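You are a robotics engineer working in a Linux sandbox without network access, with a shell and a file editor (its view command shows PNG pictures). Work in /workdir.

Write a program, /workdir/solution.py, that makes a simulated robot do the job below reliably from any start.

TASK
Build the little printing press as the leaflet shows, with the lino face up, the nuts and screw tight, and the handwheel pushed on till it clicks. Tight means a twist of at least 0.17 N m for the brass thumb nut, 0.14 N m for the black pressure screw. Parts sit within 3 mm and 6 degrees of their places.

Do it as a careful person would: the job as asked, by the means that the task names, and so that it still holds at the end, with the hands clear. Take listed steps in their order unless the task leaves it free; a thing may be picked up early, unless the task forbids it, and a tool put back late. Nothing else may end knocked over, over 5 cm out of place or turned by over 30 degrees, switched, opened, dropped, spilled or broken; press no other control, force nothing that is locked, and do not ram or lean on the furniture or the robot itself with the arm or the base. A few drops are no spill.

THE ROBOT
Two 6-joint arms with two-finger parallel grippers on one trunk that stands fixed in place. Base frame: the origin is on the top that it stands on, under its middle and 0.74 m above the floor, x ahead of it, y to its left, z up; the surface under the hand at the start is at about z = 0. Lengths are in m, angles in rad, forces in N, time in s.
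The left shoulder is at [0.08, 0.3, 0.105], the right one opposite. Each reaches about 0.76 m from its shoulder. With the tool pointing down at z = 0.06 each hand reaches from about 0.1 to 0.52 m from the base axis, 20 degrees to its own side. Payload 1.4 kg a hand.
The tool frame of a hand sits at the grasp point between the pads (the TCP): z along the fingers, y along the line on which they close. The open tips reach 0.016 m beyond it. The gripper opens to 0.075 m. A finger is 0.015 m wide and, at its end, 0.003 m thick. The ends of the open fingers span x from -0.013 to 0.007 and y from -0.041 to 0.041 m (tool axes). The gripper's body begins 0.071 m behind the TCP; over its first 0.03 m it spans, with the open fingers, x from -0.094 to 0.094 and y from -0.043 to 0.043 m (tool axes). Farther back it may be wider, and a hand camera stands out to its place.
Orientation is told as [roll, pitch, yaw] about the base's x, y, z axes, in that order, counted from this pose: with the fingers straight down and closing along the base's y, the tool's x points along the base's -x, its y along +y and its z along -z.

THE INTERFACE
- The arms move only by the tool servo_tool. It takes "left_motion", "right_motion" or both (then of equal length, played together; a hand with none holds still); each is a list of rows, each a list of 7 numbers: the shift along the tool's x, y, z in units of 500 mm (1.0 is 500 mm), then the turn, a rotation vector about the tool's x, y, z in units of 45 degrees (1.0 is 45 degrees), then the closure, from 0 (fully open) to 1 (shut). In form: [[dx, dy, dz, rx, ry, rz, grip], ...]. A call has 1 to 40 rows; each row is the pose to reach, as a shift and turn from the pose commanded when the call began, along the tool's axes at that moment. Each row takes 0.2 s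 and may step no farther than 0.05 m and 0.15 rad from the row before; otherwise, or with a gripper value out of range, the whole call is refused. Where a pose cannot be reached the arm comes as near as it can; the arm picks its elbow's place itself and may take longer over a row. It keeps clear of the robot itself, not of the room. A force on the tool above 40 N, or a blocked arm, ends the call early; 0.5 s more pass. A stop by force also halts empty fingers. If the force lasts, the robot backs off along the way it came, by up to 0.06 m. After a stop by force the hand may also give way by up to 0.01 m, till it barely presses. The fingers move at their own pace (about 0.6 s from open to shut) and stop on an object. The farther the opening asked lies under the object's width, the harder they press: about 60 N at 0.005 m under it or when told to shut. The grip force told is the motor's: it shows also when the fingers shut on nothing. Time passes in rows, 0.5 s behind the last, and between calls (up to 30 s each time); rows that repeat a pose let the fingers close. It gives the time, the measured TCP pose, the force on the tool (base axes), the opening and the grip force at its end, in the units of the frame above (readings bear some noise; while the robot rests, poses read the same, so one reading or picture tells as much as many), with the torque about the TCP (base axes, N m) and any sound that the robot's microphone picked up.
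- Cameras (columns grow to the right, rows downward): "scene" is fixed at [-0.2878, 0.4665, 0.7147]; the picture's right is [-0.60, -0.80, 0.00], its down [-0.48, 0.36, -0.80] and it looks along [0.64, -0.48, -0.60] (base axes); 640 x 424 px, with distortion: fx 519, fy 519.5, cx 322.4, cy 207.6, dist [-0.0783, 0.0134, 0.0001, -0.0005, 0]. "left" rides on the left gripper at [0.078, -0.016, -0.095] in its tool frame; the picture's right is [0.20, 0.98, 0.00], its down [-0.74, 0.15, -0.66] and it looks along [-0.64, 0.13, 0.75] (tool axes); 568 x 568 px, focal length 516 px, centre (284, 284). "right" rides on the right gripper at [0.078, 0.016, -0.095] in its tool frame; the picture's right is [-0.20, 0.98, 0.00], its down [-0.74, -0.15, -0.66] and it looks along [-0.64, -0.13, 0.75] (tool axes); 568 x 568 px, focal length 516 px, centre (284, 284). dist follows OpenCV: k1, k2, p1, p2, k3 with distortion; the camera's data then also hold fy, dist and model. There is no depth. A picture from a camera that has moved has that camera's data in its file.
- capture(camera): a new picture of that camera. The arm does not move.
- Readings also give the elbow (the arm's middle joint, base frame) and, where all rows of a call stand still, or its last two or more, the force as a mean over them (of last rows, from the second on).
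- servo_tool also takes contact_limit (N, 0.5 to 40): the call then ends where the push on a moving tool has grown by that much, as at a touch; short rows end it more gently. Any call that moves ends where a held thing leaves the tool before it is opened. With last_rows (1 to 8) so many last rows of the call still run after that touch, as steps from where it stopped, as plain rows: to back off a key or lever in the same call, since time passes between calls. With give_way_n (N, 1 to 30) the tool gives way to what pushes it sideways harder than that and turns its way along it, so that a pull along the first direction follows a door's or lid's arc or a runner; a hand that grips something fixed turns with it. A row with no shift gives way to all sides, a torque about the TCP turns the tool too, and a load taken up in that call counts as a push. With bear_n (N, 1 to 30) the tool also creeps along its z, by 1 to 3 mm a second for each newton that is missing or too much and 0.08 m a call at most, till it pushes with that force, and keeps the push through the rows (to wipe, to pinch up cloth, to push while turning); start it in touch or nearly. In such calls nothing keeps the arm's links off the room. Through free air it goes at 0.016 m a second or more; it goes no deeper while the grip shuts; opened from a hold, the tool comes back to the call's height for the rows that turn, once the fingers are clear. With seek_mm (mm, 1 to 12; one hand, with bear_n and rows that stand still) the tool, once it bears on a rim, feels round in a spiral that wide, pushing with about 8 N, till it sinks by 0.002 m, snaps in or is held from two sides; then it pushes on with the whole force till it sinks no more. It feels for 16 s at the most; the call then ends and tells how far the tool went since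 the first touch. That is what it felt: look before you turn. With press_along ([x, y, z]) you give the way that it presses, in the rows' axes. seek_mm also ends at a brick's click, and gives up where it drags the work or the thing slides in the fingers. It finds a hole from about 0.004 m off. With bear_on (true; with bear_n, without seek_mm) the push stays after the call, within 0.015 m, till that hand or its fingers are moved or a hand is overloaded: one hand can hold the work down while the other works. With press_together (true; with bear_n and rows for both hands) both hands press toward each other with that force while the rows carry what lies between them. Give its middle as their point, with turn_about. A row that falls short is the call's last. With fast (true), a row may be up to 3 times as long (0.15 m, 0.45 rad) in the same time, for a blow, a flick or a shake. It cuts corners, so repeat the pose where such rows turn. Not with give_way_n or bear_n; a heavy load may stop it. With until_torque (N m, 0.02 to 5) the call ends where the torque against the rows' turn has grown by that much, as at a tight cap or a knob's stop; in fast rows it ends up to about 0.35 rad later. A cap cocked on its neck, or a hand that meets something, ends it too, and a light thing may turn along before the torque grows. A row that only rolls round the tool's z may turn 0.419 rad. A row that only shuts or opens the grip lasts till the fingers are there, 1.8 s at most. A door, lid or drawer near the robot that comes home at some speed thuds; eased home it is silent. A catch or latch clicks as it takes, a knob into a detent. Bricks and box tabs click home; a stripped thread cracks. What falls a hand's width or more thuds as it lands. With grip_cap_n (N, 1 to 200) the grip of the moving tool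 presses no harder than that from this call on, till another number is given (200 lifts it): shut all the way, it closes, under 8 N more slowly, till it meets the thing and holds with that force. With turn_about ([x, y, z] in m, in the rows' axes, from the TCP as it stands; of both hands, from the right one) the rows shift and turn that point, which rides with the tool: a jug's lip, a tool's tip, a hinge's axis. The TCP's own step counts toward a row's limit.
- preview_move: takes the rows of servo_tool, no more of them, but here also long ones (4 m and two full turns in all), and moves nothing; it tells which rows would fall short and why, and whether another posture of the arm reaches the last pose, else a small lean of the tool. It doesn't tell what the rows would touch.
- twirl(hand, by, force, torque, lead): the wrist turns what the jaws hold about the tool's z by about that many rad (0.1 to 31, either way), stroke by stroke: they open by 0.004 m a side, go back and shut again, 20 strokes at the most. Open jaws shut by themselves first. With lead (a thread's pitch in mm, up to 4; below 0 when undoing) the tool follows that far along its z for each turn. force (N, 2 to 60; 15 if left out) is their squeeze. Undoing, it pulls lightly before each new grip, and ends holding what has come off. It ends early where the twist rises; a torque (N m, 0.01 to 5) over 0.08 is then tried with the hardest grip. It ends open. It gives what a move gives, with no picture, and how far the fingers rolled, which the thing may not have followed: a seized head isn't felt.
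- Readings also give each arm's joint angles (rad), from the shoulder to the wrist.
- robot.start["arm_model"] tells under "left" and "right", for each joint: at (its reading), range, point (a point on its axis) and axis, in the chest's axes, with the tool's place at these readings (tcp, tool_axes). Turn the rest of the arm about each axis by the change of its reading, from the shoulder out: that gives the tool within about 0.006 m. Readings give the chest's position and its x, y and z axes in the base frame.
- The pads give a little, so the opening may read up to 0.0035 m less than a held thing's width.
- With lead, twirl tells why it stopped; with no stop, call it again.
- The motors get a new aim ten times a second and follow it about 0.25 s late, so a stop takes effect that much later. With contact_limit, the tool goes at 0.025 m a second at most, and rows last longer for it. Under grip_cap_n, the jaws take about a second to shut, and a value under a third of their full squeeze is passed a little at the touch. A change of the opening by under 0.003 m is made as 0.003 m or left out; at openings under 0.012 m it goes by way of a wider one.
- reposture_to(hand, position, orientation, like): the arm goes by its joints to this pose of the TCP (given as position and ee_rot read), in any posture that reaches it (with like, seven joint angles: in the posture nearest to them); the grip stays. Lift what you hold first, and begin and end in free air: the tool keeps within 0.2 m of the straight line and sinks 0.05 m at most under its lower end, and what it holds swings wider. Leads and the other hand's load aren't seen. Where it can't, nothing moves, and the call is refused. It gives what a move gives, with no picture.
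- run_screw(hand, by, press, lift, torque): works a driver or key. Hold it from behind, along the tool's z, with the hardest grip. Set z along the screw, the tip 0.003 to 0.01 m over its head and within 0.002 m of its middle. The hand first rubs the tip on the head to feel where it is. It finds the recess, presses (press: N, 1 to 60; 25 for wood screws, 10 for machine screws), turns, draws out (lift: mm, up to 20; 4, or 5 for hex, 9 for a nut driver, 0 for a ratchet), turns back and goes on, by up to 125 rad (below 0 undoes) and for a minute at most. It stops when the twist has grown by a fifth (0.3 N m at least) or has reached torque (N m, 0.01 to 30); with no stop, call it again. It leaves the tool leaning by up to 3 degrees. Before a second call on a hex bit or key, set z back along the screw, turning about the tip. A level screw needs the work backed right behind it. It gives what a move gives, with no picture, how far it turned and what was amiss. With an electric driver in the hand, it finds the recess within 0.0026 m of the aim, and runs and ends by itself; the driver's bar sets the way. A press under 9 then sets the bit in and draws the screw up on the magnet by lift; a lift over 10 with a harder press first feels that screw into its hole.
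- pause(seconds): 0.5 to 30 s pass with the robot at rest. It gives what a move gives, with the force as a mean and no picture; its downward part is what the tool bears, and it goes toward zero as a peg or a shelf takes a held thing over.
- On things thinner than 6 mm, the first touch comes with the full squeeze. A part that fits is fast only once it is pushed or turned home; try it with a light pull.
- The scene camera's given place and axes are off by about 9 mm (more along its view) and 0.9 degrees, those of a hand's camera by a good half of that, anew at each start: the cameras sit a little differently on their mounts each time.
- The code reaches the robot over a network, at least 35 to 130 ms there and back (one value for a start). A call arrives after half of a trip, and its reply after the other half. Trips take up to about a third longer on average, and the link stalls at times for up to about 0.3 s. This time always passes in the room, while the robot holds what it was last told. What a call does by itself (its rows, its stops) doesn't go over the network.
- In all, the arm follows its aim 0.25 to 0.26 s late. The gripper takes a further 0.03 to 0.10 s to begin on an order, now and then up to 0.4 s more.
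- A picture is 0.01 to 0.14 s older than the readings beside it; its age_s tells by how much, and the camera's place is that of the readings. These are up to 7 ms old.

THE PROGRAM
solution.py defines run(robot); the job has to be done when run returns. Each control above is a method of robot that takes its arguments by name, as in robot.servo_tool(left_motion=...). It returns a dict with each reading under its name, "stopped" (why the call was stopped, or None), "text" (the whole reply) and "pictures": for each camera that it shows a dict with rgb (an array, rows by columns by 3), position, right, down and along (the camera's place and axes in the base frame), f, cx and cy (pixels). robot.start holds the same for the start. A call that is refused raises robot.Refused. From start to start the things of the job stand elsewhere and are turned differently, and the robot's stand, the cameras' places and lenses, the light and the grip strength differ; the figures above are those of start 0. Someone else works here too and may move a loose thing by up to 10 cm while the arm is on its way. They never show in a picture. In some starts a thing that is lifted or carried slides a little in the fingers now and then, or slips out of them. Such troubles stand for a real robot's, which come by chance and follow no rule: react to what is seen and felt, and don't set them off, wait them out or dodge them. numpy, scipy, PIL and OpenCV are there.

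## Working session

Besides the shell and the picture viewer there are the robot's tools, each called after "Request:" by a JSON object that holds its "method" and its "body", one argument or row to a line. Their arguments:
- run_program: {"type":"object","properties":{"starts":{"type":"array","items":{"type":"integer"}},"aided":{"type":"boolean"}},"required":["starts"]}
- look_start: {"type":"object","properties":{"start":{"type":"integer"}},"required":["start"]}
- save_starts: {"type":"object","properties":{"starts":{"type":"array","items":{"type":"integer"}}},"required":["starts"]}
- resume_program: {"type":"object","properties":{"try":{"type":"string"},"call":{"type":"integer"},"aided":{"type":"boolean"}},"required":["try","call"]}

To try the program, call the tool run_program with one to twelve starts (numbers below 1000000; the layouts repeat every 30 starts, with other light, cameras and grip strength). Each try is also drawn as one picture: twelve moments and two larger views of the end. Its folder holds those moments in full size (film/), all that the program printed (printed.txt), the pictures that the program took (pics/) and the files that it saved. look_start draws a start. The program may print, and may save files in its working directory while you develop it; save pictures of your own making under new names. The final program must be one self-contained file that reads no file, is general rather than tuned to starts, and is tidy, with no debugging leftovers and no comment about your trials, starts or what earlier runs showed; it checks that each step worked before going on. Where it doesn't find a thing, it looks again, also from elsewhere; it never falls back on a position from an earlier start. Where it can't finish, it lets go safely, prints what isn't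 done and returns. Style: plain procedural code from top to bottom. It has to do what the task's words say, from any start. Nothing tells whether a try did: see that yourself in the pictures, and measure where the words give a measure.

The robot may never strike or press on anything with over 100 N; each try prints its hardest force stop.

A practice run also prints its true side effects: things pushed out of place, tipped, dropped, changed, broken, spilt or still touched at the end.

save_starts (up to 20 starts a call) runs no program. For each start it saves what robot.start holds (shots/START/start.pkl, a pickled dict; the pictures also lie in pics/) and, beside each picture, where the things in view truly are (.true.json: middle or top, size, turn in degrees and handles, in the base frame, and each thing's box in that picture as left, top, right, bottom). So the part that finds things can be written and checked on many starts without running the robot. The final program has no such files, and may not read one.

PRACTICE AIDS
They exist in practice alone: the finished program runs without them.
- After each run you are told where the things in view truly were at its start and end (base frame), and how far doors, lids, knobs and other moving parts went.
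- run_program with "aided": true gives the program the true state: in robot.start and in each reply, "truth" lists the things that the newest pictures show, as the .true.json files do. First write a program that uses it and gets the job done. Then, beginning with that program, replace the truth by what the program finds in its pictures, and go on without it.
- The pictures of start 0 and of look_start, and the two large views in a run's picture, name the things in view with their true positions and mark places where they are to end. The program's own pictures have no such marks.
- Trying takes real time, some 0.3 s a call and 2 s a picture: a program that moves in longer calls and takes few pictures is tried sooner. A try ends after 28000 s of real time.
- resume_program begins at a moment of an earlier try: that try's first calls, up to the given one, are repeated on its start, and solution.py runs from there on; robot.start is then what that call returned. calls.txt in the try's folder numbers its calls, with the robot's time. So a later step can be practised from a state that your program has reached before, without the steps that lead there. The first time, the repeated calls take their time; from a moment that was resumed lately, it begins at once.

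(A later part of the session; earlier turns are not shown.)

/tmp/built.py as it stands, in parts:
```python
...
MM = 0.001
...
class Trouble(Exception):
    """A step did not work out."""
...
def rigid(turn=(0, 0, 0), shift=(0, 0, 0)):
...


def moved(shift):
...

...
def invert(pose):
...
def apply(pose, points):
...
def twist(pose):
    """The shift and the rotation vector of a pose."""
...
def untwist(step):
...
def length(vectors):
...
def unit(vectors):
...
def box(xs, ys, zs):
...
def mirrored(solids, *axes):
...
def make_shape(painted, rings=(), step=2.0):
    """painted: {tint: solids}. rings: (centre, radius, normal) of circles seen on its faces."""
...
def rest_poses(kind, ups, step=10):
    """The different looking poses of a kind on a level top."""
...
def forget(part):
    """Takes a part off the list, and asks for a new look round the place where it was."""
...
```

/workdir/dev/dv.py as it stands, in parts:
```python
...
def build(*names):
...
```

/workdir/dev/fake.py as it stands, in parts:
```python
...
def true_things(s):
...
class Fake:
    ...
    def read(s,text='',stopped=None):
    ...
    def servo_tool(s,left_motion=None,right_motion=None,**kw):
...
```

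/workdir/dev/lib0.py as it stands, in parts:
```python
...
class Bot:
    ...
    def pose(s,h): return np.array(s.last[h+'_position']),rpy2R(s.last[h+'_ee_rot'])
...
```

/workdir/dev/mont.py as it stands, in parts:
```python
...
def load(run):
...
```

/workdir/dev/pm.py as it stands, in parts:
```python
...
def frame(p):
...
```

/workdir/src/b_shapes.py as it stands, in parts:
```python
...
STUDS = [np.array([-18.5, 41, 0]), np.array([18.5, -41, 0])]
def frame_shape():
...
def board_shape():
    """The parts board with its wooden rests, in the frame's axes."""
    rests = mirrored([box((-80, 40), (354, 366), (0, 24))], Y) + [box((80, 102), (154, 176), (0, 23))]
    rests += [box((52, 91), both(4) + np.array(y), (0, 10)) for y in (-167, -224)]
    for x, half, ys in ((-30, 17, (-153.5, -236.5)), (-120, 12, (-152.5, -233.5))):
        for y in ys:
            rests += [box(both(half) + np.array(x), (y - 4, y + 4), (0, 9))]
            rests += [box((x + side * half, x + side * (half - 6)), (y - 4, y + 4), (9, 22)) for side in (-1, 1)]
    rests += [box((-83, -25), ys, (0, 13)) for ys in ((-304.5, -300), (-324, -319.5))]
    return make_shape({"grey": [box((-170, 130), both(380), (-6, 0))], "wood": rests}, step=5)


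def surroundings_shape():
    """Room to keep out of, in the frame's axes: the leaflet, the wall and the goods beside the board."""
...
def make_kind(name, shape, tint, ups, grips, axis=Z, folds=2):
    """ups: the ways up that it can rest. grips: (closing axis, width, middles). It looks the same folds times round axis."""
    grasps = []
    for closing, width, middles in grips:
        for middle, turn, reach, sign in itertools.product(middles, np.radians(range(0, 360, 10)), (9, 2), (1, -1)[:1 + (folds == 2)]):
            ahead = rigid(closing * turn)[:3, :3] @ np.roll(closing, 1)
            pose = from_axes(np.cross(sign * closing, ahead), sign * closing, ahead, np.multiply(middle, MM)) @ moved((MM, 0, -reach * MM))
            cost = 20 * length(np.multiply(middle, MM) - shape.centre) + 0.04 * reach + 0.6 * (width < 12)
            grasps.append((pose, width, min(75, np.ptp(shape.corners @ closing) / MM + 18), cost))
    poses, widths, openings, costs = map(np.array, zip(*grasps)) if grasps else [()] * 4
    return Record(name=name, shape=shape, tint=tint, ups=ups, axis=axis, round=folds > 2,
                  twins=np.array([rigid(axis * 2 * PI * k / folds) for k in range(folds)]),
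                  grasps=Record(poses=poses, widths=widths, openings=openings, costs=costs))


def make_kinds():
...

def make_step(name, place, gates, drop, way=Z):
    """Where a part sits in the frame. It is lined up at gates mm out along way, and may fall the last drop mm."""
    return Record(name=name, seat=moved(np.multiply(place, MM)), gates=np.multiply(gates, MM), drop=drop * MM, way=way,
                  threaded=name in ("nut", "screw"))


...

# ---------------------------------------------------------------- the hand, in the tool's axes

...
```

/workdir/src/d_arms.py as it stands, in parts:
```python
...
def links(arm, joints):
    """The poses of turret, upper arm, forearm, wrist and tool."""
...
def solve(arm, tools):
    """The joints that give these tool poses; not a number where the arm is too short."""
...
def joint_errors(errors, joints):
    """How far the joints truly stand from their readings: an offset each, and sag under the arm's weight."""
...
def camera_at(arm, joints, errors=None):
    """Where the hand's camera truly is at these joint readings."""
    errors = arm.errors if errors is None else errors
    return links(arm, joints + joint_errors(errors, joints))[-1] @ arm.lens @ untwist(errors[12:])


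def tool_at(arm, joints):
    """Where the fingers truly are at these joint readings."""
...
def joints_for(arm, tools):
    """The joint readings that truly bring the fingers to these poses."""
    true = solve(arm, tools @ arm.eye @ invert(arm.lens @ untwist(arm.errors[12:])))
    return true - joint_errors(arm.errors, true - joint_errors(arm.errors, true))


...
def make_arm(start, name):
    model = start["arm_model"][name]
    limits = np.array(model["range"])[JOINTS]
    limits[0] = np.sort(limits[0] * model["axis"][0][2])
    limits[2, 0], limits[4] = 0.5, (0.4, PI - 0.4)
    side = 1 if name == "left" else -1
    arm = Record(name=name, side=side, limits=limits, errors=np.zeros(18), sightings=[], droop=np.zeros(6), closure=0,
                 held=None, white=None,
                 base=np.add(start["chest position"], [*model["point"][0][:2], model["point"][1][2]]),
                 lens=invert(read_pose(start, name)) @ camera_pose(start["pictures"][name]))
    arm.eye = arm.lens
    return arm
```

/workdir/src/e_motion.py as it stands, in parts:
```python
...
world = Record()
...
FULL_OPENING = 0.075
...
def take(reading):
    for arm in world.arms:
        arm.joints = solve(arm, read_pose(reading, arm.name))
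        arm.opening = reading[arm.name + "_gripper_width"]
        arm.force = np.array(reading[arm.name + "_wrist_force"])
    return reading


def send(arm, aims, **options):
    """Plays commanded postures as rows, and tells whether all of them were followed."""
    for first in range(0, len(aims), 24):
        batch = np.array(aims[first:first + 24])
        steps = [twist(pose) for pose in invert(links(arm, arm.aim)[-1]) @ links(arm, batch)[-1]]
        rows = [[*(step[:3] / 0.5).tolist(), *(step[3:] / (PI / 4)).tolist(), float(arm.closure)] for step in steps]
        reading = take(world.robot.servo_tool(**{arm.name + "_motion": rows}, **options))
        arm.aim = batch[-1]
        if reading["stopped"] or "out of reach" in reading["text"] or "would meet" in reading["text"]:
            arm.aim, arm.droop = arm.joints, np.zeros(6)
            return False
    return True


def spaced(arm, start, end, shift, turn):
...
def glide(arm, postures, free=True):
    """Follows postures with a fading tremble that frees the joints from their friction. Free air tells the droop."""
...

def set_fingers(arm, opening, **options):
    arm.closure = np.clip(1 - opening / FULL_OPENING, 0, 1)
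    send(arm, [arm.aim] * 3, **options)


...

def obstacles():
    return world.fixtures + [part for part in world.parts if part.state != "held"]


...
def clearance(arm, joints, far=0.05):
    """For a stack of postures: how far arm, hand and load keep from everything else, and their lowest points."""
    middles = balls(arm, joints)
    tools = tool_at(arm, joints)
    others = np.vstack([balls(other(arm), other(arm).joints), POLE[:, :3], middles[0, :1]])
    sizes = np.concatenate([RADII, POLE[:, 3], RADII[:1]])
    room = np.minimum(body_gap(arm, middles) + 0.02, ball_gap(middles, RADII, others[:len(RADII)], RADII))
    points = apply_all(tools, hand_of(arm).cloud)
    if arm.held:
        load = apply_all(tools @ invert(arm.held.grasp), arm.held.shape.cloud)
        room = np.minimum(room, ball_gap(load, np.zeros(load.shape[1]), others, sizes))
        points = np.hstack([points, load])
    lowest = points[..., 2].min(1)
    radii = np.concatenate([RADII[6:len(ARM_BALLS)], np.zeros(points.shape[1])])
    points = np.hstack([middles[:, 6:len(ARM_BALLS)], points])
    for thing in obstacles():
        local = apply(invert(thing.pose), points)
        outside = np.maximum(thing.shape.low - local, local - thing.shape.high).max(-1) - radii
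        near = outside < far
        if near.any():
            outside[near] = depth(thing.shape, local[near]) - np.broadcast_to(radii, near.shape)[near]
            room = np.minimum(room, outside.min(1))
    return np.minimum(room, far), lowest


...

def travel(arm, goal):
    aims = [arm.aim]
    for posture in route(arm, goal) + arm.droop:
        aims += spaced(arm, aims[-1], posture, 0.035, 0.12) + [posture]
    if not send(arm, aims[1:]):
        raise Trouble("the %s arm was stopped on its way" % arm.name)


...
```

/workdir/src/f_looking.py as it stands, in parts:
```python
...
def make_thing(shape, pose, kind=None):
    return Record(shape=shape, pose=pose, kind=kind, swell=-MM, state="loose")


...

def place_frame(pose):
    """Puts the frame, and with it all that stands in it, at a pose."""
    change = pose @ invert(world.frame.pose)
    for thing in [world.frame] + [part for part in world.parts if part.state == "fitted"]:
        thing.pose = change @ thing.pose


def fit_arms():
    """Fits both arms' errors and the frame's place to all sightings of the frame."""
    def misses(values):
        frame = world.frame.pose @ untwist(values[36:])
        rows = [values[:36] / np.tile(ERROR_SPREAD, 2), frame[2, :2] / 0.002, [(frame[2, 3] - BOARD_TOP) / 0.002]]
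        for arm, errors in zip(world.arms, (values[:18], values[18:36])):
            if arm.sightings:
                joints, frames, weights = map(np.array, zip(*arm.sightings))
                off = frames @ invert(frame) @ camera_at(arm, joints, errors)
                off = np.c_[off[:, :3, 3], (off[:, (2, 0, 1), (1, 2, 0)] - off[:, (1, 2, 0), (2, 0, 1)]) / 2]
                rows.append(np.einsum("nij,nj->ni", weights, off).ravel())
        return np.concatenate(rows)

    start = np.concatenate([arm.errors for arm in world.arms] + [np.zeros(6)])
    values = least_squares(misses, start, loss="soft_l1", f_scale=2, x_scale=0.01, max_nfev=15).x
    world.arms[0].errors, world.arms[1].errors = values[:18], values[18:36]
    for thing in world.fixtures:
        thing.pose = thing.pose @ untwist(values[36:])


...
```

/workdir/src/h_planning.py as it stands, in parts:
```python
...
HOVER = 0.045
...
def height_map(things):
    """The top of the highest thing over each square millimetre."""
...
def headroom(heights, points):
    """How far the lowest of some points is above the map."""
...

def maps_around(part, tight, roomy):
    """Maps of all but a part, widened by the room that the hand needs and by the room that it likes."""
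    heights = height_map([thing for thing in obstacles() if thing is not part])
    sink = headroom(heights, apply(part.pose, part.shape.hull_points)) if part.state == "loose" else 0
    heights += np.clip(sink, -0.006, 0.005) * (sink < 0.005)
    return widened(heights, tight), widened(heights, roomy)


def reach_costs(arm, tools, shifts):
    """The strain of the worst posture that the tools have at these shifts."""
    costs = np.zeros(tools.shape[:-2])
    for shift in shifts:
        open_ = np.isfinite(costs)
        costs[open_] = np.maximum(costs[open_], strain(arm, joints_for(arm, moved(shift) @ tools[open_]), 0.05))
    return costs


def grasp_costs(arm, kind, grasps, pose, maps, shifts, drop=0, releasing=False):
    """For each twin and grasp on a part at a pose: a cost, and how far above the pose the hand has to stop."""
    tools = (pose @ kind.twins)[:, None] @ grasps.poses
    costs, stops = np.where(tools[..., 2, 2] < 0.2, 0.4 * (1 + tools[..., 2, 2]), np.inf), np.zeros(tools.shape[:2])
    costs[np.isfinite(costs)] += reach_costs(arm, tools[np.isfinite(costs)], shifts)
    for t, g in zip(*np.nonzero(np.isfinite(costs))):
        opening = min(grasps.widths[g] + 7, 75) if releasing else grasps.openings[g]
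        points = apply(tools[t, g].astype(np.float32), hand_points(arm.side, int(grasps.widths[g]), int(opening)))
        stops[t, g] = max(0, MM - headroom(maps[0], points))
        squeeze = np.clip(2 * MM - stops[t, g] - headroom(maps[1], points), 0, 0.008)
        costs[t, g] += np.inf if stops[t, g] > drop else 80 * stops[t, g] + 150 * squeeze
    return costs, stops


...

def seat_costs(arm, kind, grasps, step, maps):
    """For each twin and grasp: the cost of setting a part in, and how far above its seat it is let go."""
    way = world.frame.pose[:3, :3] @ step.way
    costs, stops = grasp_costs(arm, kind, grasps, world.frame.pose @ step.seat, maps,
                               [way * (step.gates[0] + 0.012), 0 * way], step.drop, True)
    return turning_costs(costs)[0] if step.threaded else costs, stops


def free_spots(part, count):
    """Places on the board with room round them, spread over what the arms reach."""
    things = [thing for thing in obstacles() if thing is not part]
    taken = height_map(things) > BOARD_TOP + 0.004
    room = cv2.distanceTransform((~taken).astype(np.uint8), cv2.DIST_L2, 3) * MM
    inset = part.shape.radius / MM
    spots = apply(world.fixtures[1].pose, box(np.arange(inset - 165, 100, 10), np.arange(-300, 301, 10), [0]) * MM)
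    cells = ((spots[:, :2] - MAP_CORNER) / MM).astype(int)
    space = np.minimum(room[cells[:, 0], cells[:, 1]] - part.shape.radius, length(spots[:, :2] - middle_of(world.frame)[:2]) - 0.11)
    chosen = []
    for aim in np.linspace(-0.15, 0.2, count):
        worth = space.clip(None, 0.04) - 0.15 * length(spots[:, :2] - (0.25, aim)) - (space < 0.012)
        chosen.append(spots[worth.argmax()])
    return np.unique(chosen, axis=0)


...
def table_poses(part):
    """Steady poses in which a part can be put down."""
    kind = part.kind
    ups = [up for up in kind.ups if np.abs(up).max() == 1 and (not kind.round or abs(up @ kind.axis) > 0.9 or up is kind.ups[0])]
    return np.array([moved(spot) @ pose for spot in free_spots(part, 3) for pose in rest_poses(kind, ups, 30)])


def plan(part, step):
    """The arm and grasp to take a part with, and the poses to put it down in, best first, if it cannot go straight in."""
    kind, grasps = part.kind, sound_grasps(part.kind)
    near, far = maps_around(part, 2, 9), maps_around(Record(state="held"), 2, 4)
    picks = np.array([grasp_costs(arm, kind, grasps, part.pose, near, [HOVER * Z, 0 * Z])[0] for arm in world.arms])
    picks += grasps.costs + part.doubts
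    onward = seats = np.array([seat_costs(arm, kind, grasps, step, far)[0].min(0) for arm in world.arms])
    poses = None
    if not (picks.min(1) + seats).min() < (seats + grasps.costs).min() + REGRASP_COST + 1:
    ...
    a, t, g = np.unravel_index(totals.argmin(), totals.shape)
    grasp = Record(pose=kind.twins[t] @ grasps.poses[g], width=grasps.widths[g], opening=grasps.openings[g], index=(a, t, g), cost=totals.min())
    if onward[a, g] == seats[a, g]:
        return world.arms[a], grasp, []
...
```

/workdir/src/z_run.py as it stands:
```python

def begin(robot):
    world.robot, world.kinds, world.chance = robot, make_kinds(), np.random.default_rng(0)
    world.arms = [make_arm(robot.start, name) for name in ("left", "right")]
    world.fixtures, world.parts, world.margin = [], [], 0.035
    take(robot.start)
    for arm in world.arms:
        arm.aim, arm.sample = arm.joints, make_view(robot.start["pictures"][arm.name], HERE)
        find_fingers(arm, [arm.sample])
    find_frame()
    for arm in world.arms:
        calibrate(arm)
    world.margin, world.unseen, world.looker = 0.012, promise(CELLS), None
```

View /workdir/pics/a.png

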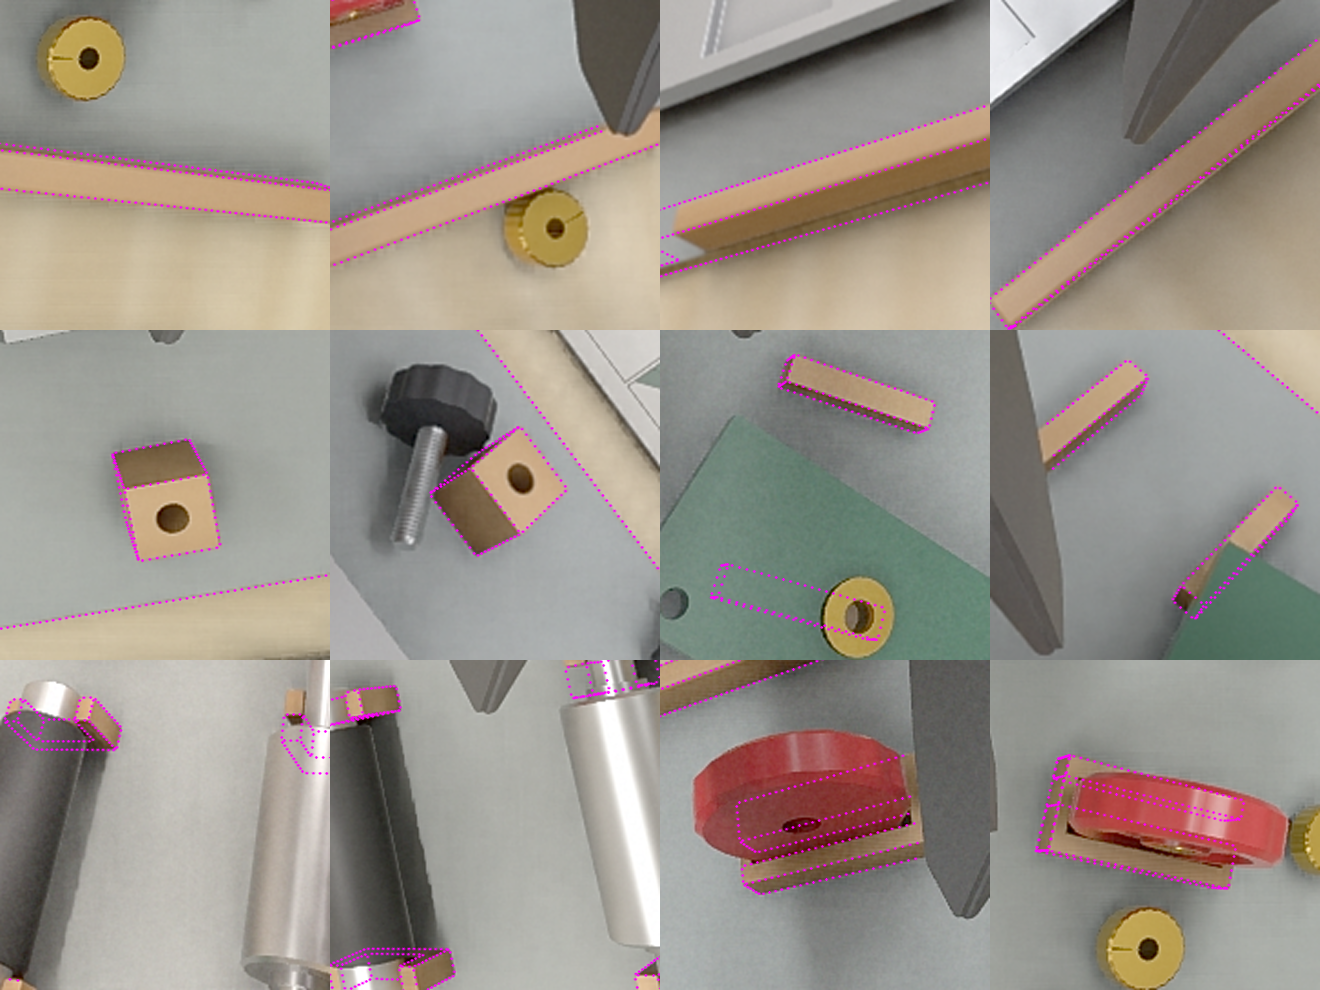

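```bash
cd /workdir; python - <<'E'
import re
def sub(f,a,b,n=1):
    s=open(f).read(); assert a in s,(f,a); open(f,'w').write(s.replace(a,b) if n==0 else s.replace(a,b,n))
f='src/b_shapes.py'
s=open(f).read()
i=s.index('    rests = mirrored([box((-80, 40)');j=s.index('    return make_shape({"grey": [box((-170')
s=s[:i]+'''    rests = mirrored([box((-80, 40), (371, 380), (0, 15))], Y) + [box((80, 102), (154, 176), (0, 23.3))]
    rests += [box((48.5, 92), (y - 4, y + 4), (0, 9.5)) for y in (-167, -223)]
    for (x, half), y in itertools.product(((-30, 16), (-120, 11)), (-154, -236)):
        rests += [box((x - half, x + half), (y - 4, y + 4), (0, 10))]
        rests += [box((x + side * half, x + side * (half - 5.2)), (y - 4, y + 4), (10, 20.4)) for side in (-1, 1)]
    rests += [box((-82, -26), ys, (0, 11)) for ys in ((-305, -299.5), (-325, -319))]
    rests += [box(xs, (-319, -305), (0, 11)) for xs in ((-82, -77), (-31, -26))]
    rests += [box((-40, 60), (276, 324), (0, 9.5)), box((-10, 50), (155, 175), (0, 9.5))]
'''+s[j:]
i=s.index('def make_step');j=s.index('# ---------------------------------------------------------------- the hand')
s=s[:i]+'''def make_step(name, place, gates, drop, base=None, way=Z, entry=None):
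    """Where a part sits in the frame. It is lined up with its base at gates mm out along way, and may fall the last drop mm.

    Where the hand cannot follow it all the way, it is let go at entry and then pushed home."""
    seat = moved(np.multiply(place, MM))
    return Record(name=name, seat=seat, gates=np.multiply(gates, MM), drop=drop * MM, base=base, way=way,
                  entry=seat if entry is None else seat @ entry, threaded=name in ("nut", "screw"))


STEPS = [make_step("bearing", (0, 41, 21.6), (130, 103), 50), make_step("bearing", (0, -41, 21.6), (130, 103), 50),
         make_step("steel roller", (0, 0, 35.8), (130,), 45), make_step("bed", (0, 0, 49.7), (102, 16), 8),
         make_step("lino", (0, 0, 54), (80, 7), 0, "bed", entry=rigid(0.12 * Y, (-0.02, 0, 0.0041))),
         make_step("rubber roller", (0, 0, 80.8), (84, 57), 25),
         make_step("block", (0, 41, 90.8), (61, 34), 20), make_step("block", (0, -41, 90.8), (61, 34), 20),
         make_step("yoke", (0, 0, 106.6), (45, 18), 12), make_step("bridge", (0, 0, 121.9), (36, 27), 5),
         make_step("nut", STUDS[0] + 131.8 * Z, (27, 17), 0), make_step("nut", STUDS[1] + 131.8 * Z, (27, 17), 0),
         make_step("screw", (0, 0, 116.5), (36, 22), 0, "bridge"),
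         make_step("handwheel", (0, -66, 35.8), (26, 15), 0, "steel roller", -Y)]


'''+s[j:]
s=s.replace('np.ptp(shape.corners @ closing) / MM + 18','np.ptp(shape.corners @ closing) / MM + 12')
open(f,'w').write(s)

f='src/d_arms.py'
sub(f,"    return links(arm, joints + joint_errors(errors, joints))[-1] @ arm.lens","    return arm.offset @ links(arm, joints + joint_errors(errors, joints))[-1] @ arm.lens")
sub(f,"true = solve(arm, tools @","true = solve(arm, invert(arm.offset) @ tools @")
sub(f,"held=None, white=None,","held=None, white=None, offset=np.eye(4),")

f='src/e_motion.py'
sub(f,'''        arm.force = np.array(reading[arm.name + "_wrist_force"])
    return reading
''','''        if arm.held:
            arm.held.pose = tool_at(arm, arm.joints) @ invert(arm.held.grasp)
    world.reading = reading


def check_hold(arm):
    part = arm.held
    if part and arm.opening < part.width * MM * 0.75 - 2 * MM:
        arm.held = None
        forget(part)
        raise Trouble("the %s slipped out of the fingers" % part.kind.name)
''')
sub(f,'''        reading = take(world.robot.servo_tool(**{arm.name + "_motion": rows}, **options))
        arm.aim = batch[-1]
        if reading["stopped"] or "out of reach" in reading["text"] or "would meet" in reading["text"]:
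            arm.aim, arm.droop = arm.joints, np.zeros(6)
            return False
    return True
''','''        take(world.robot.servo_tool(**{arm.name + "_motion": rows}, **options))
        short = world.reading["stopped"] or any(words in world.reading["text"] for words in ("out of reach", "would meet"))
        arm.aim, arm.droop = (arm.joints, np.zeros(6)) if short else (batch[-1], arm.droop)
        check_hold(arm)
        if short:
            return False
    return True
''')
sub(f,'''def set_fingers(arm, opening, **options):
    arm.closure = np.clip(1 - opening / FULL_OPENING, 0, 1)
    send(arm, [arm.aim] * 3, **options)
''','''def line_to(arm, tool, shift=0.008, turn=0.05):
    """Postures along the straight line from where the fingers are sent to a pose."""
    here = tool_at(arm, arm.aim - arm.droop)
    step = twist(invert(here) @ tool)
    count = int(max(length(step[:3]) / shift, length(step[3:]) / turn)) + 1
    postures = joints_for(arm, np.array([here @ untwist(step * (k + 1) / count) for k in range(count)]))
    if not np.isfinite(postures).all():
        raise Trouble("the %s arm is too short" % arm.name)
    return postures.clip(arm.limits[:, 0] + 0.02, arm.limits[:, 1] - 0.02)


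def reach(arm, tool, free=True):
    """Glides straight to a pose. Gives the shift from there to where the fingers end."""
    glide(arm, line_to(arm, tool), free)
    return tool_at(arm, arm.joints)[:3, 3] - tool[:3, 3]


def settle(arm, tool):
    for _ in range(3):
        if length(reach(arm, tool)) < 0.8 * MM:
            return


def advance(arm, tool, stride=0.01):
    """Goes straight on to a pose in short strides, till something is in the way. Gives how far short it ends."""
    for posture in line_to(arm, tool, stride):
        goal = tool_at(arm, posture)
        way = unit(goal[:3, 3] - tool_at(arm, arm.aim - arm.droop)[:3, 3])
        if reach(arm, goal, False) @ way < -2 * MM:
            break
    return (tool[:3, 3] - tool_at(arm, arm.joints)[:3, 3]) @ way


def set_fingers(arm, opening, **options):
    arm.closure = np.clip(1 - opening / FULL_OPENING, 0, 1)
    send(arm, [arm.aim] * 3, **options)
''')
sub(f,'''def obstacles():
    return world.fixtures + [part for part in world.parts if part.state != "held"]
''','''def obstacles(apart):
    return world.fixtures + [part for part in world.parts if part is not apart]
''')
sub(f,"for thing in obstacles():","for thing in obstacles(arm.held):")
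sub(f,'''def travel(arm, goal):
    aims = [arm.aim]
''','''def travel(arm, goal):
    aims, arm.offset = [arm.aim], np.eye(4)
''')

f='src/f_looking.py'
sub(f,'swell=-MM, state="loose")','swell=-MM, state="loose")')
s=open(f).read();i=s.index('def place_frame');j=s.index('def fit_arms');open(f,'w').write(s[:i]+s[j:])

f='src/h_planning.py'
sub(f,"height_map([thing for thing in obstacles() if thing is not part])","height_map(obstacles(part))")
sub(f,'''    things = [thing for thing in obstacles() if thing is not part]
    taken = height_map(things) >''','''    taken = height_map(obstacles(part)) >''')
sub(f,'''def maps_around(part, tight, roomy):
    """Maps of all but a part, widened by the room that the hand needs and by the room that it likes."""
    heights = height_map(obstacles(part))
    sink = headroom(heights, apply(part.pose, part.shape.hull_points)) if part.state == "loose" else 0
''','''def maps_around(part, tight, roomy, resting=False):
    """Maps of all but a part, widened by the room that the hand needs and by the room that it likes."""
    heights = height_map(obstacles(part))
    sink = headroom(heights, apply(part.pose, part.shape.hull_points)) if resting else 0
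''')
sub(f,"tools[open_]), 0.05))","tools[open_]), 0.02 if arm.held else 0.06))")
sub(f,'''    costs[np.isfinite(costs)] += reach_costs(arm, tools[np.isfinite(costs)], shifts)
''','''    costs[np.isfinite(costs)] += reach_costs(arm, tools[np.isfinite(costs)], shifts)
    for failure in world.failures:
        costs += 2 * np.exp(-np.sum(((tools - failure) / [0.7, 0.7, 0.7, 0.03]) ** 2, axis=(2, 3)))
''')
sub(f,'''    way = world.frame.pose[:3, :3] @ step.way
    costs, stops = grasp_costs(arm, kind, grasps, world.frame.pose @ step.seat, maps,
                               [way * (step.gates[0] + 0.012), 0 * way], step.drop, True)
''','''    shifts = [way_of(step) * (step.gates[0] + 0.005), np.zeros(3)]
    costs, stops = grasp_costs(arm, kind, grasps, base_pose(step) @ step.entry, maps, shifts, step.drop, True)
''')
sub(f,'''def seat_costs(''','''def base_of(step):
    return next((part for part in world.parts if part.state == "fitted" and part.kind.name == step.base), world.frame)


def base_pose(step):
    """The frame's pose as the part that a step builds on has it."""
    base = base_of(step)
    return base.pose if base is world.frame else base.pose @ invert(base.step.seat)


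def way_of(step):
    return world.frame.pose[:3, :3] @ step.way


def seat_costs(''')
sub(f,'''    near, far = maps_around(part, 2, 9), maps_around(Record(state="held"), 2, 4)
    picks = np.array([grasp_costs(arm, kind, grasps, part.pose, near, [HOVER * Z, 0 * Z])[0] for arm in world.arms])
    picks += grasps.costs + part.doubts
''','''    near, far = maps_around(part, 2, 8, part.state == "loose"), maps_around(part, 2, 4)
    picks, stops = np.swapaxes([grasp_costs(arm, kind, grasps, part.pose, near, [HOVER * Z, 0 * Z], 3 * MM) for arm in world.arms], 0, 1)
    picks += grasps.costs + 400 * stops
''')
sub(f,'''    grasp = Record(pose=kind.twins[t] @ grasps.poses[g], width=grasps.widths[g], opening=grasps.openings[g], index=(a, t, g), cost=totals.min())
''','''    pose = invert(part.pose) @ moved(stops[a, t, g] * Z) @ part.pose @ kind.twins[t] @ grasps.poses[g]
    grasp = Record(pose=pose, width=grasps.widths[g], opening=grasps.openings[g], cost=totals.min())
''')
sub(f,'''    ups = [up for up in kind.ups if np.abs(up).max() == 1 and (not kind.round or abs(up @ kind.axis) > 0.9 or up is kind.ups[0])]
    return np.array([moved(spot) @ pose for spot in free_spots(part, 3) for pose in rest_poses(kind, ups, 30)])
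''','''    ups = {"screw": [X], "nut": [Z, -Z, X], "handwheel": [Y, -Y]}.get(kind.name, kind.ups)
    return np.array([moved(spot) @ pose for spot in free_spots(part, 3) for pose in rest_poses(kind, ups, 30)])
''')
sub('src/z_run.py',"world.fixtures, world.parts, world.margin = [], [], 0.035","world.fixtures, world.parts, world.failures, world.margin = [], [], [], 0.035")
E
cat > dev/p9.py <<'E'
from fake import *
G=build();globals().update(G);K=make_kinds();FR=make_kind('frame',frame_shape(),'green',[Z],[]);SUR=surroundings_shape()
for s in map(int,sys.argv[1].split(',')):
    st=pickle.load(open(f'/workdir/shots/{s}/start.pkl','rb'));world.arms=[make_arm(st,h) for h in('left','right')];take(st);F,P=true_things(s);t0=time.time();world.failures=[]
    world.frame=make_thing(FR.shape,F,FR);world.fixtures=[world.frame,make_thing(BOARD,F),make_thing(SUR,F)];world.parts=[make_thing(K[p.kind.name].shape,p.pose,K[p.kind.name]) for p in P];o=[]
    for step in STEPS:
        k=K[step.name];p=[p for p in world.parts if p.kind is k and p.state=='loose'][0];w=''
        for it in range(4):
            try: arm,g,downs=plan(p,step)
            except Trouble: w+='NONE';break
            w+=arm.name[0].upper()
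            if downs: p.pose=downs[0];continue
            one=Record(poses=g.pose[None],widths=[g.width],openings=[g.opening]);c,d=seat_costs(arm,k,one,step,maps_around(p,1,4));t=c[:,0].argmin();T=step.entry@k.twins[t]@g.pose
            w+='%.0f/%.0f/%.0f'%(g.cost,np.degrees(np.arccos(-T[2,2])),d[t,0]*1000)
            if len(sys.argv)>2: print(k.name,w,'tcp',T[:3,3]*1000,'z',T[:3,2].round(2),'x',T[:3,0].round(2),g.width)
            break
        p.state='fitted';p.step=step;p.pose=F@step.seat;o.append(w)
    print(s,(F[:2,3]*100).round(),*o,flush=True)
E
cd dev; export OMP_NUM_THREADS=1 OPENBLAS_NUM_THREADS=1; (python p9.py 0,1,2,3,4,5,6,7,8,9,10,11,12,13,14 > /tmp/p9a.txt 2>&1 &); timeout 560 python p9.py 15,16,17,18,19,20,21,22,23,24,25,26,27,28,29 > /tmp/p9b.txt 2>&1; cat /tmp/p9a.txt /tmp/p9b.txt
```

```text
0 [ 38. -13.] L4/50/14 R2/30/3 R2/30/0 R3/40/0 NONE R1/18/0 R3/20/0 R3/10/0 NONE R2/30/0 R5/30/0 R3/20/0 L5/90/0 R0/31/0
1 [33. -3.] L5/30/26 R2/30/3 R3/30/0 L3/30/0 L2/23/0 R1/18/0 L2/30/0 R2/30/2 L2/40/0 R0/30/0 R3/30/0 R4/30/0 LR3/60/0 R0/25/0
2 [38. -3.] R3/50/9 R2/30/3 R3/25/0 L3/30/2 R1/43/0 R1/18/0 L2/30/0 R2/40/2 L2/40/0 R1/30/0 R4/30/0 R3/30/0 LL3/60/0 R0/25/0
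3 [38. -8.] L4/50/14 R2/30/3 R2/18/0 L3/40/0 L2/43/0 R1/18/0 L2/30/0 R2/30/2 L2/40/0 R0/30/0 RR3/30/0 R3/30/0 L3/50/0 R0/18/0
4 [33. -3.] L6/20/36 L3/40/6 R3/30/0 L3/30/0 L2/43/0 R1/18/0 L2/30/0 R2/30/0 L2/40/0 R1/30/0 R3/30/0 R3/20/0 R2/40/0 R0/25/0
5 [ 38. -13.] R3/50/9 R2/30/3 R2/30/0 R3/40/0 NONE R1/18/0 R2/20/0 R3/10/0 NONE R1/30/0 R3/20/0 R3/20/0 LR3/50/0 R0/31/0
6 [33. -8.] R3/50/14 NONE R2/18/0 L3/40/0 L2/23/0 R1/18/0 L2/30/0 R2/20/0 L2/40/0 R1/30/0 R3/30/0 R3/20/0 LL3/50/0 R0/18/0
7 [33. -3.] L3/40/14 R2/30/3 R3/30/0 L3/30/2 L2/23/0 R1/18/0 LL2/30/0 L3/30/1 L2/40/0 R1/20/0 R3/30/0 R3/20/0 L3/60/0 R0/25/0
8 [38. -8.] LR3/40/14 R2/30/3 R2/18/0 L3/40/0 NONE R1/18/0 R2/40/2 R2/30/2 L2/40/0 R0/30/0 R4/20/0 R3/30/0 L3/60/0 R0/18/0
9 [33.  2.] R3/50/14 L3/30/3 R3/64/0 NONE LL2/43/0 L1/25/1 L2/20/0 L2/30/0 L2/40/0 R1/30/0 R3/30/0 R3/30/0 L3/60/0 R1/36/0
10 [ 33. -13.] R4/50/14 R2/30/3 R2/30/0 R3/40/0 L2/43/0 R1/18/0 R2/20/0 R2/40/2 L2/40/0 R1/30/0 R3/20/0 R3/20/0 LLLL R0/18/0
11 [ 38. -13.] R3/50/14 R4/20/8 R2/30/0 R3/40/0 NONE R1/18/0 R2/30/0 R3/40/3 NONE R1/30/0 R3/20/0 R3/20/0 L3/60/0 R0/31/0
12 [38. -3.] NONE R2/40/6 R3/25/0 L3/30/0 NONE R1/18/0 L2/30/0 L2/40/2 L2/40/0 R1/40/0 R5/30/0 R3/30/0 L4/70/0 R0/25/0
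13 [ 38. -13.] R3/50/14 R2/30/3 R2/30/0 R3/40/0 R2/43/0 R1/18/0 R2/20/0 R2/20/0 NONE R1/20/0 R3/20/0 R3/20/0 L3/60/0 R0/31/0
14 [33. -8.] L3/50/9 R3/30/3 R2/18/0 L3/40/0 L2/23/0 R1/18/0 L2/30/0 R2/20/0 L2/40/0 R0/20/0 NONE R3/20/0 LR3/60/0 R0/18/0
15 [ 38. -13.] L4/50/14 R3/20/8 R2/30/0 R3/40/0 R2/43/0 R1/18/0 R4/40/3 LR2/20/0 NONE R0/30/0 R3/20/0 R3/20/0 L5/90/0 R0/31/0
16 [38. -3.] R3/50/14 LR2/30/3 R3/25/0 L3/30/0 NONE R1/18/0 L2/30/0 R2/20/0 L2/40/0 R1/40/0 R3/30/0 R3/30/0 L5/90/0 R0/25/0
17 [38.  2.] R3/50/14 R2/30/3 R3/75/0 L3/30/0 R2/43/0 R1/25/1 L2/30/0 L2/30/0 L2/40/0 R1/30/0 R3/60/0 R3/30/0 L3/60/0 R1/25/0
18 [38.  2.] R3/50/14 R2/30/3 R3/75/0 L3/30/0 L2/43/0 R1/25/1 L2/20/0 LR2/30/0 L2/40/0 R1/30/0 R3/30/0 R3/30/0 L3/40/0 R1/25/0
19 [38. -3.] NONE R2/30/3 R3/25/0 L3/30/0 NONE R1/18/0 L2/30/0 RR2/20/0 L2/40/0 R1/40/0 R3/30/0 R3/30/0 LL3/60/0 R0/25/0
20 [ 38. -13.] R3/50/14 NONE R2/30/0 R3/40/0 NONE R1/18/0 L3/40/2 R2/20/0 NONE R1/30/0 NONE R3/30/0 L5/80/0 R0/31/0
21 [38. -8.] NONE R2/40/6 R2/18/0 L3/40/0 NONE R1/18/0 R2/30/0 R2/30/2 L2/40/0 R1/30/0 R3/30/0 R3/30/0 NONE R0/18/0
22 [33. -8.] L5/40/18 R2/30/3 R2/18/0 L4/40/0 L1/23/0 R1/18/0 R2/30/0 R2/20/0 L2/40/0 R1/20/0 R3/30/0 R3/20/0 LL3/50/0 R0/18/0
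23 [38.  7.] L3/50/14 L3/30/9 R3/75/0 L3/30/0 R1/43/0 L1/25/1 L2/20/0 L2/30/0 L2/40/0 L1/30/0 RL3/30/0 R4/30/0 L3/60/0 R2/62/0
24 [38. -3.] R3/50/14 R2/30/3 R3/25/0 L3/30/0 L2/43/0 R1/18/0 L2/30/0 R3/40/2 L2/40/0 R1/20/0 R3/30/0 R3/30/0 L3/60/0 R0/25/0
25 [38.  7.] LL3/50/9 R2/40/6 R3/75/0 L3/30/0 R1/43/0 L1/25/1 L2/20/0 L2/30/0 L2/40/0 R1/40/0 RL3/30/0 R3/30/0 LL3/50/0 R2/62/0
26 [ 38. -13.] R3/50/9 R2/30/3 R2/30/0 R3/40/0 L3/33/0 R1/18/0 R2/20/0 RR2/20/0 NONE R0/30/0 R3/20/0 R3/20/0 LR3/50/0 R0/31/0
27 [ 38. -13.] R4/50/9 R2/30/3 R2/30/0 R3/40/0 L2/33/0 R1/18/0 R2/20/0 LR2/20/0 NONE R1/30/0 R3/20/0 R3/20/0 L4/90/0 R0/31/0
28 [33. -8.] R3/50/14 R3/30/3 R2/18/0 L3/40/0 L2/23/0 R1/18/0 R2/20/0 R2/20/0 L2/40/0 R1/20/0 R3/30/0 RR3/60/0 LRR3/60/0 R0/18/0
29 [38. -3.] R3/50/14 R2/30/3 R3/25/0 L3/30/0 L3/43/0 R1/18/0 LL2/30/0 R2/20/0 L2/40/0 R1/30/0 R3/30/0 R4/30/0 LR3/60/0 R0/25/0
```

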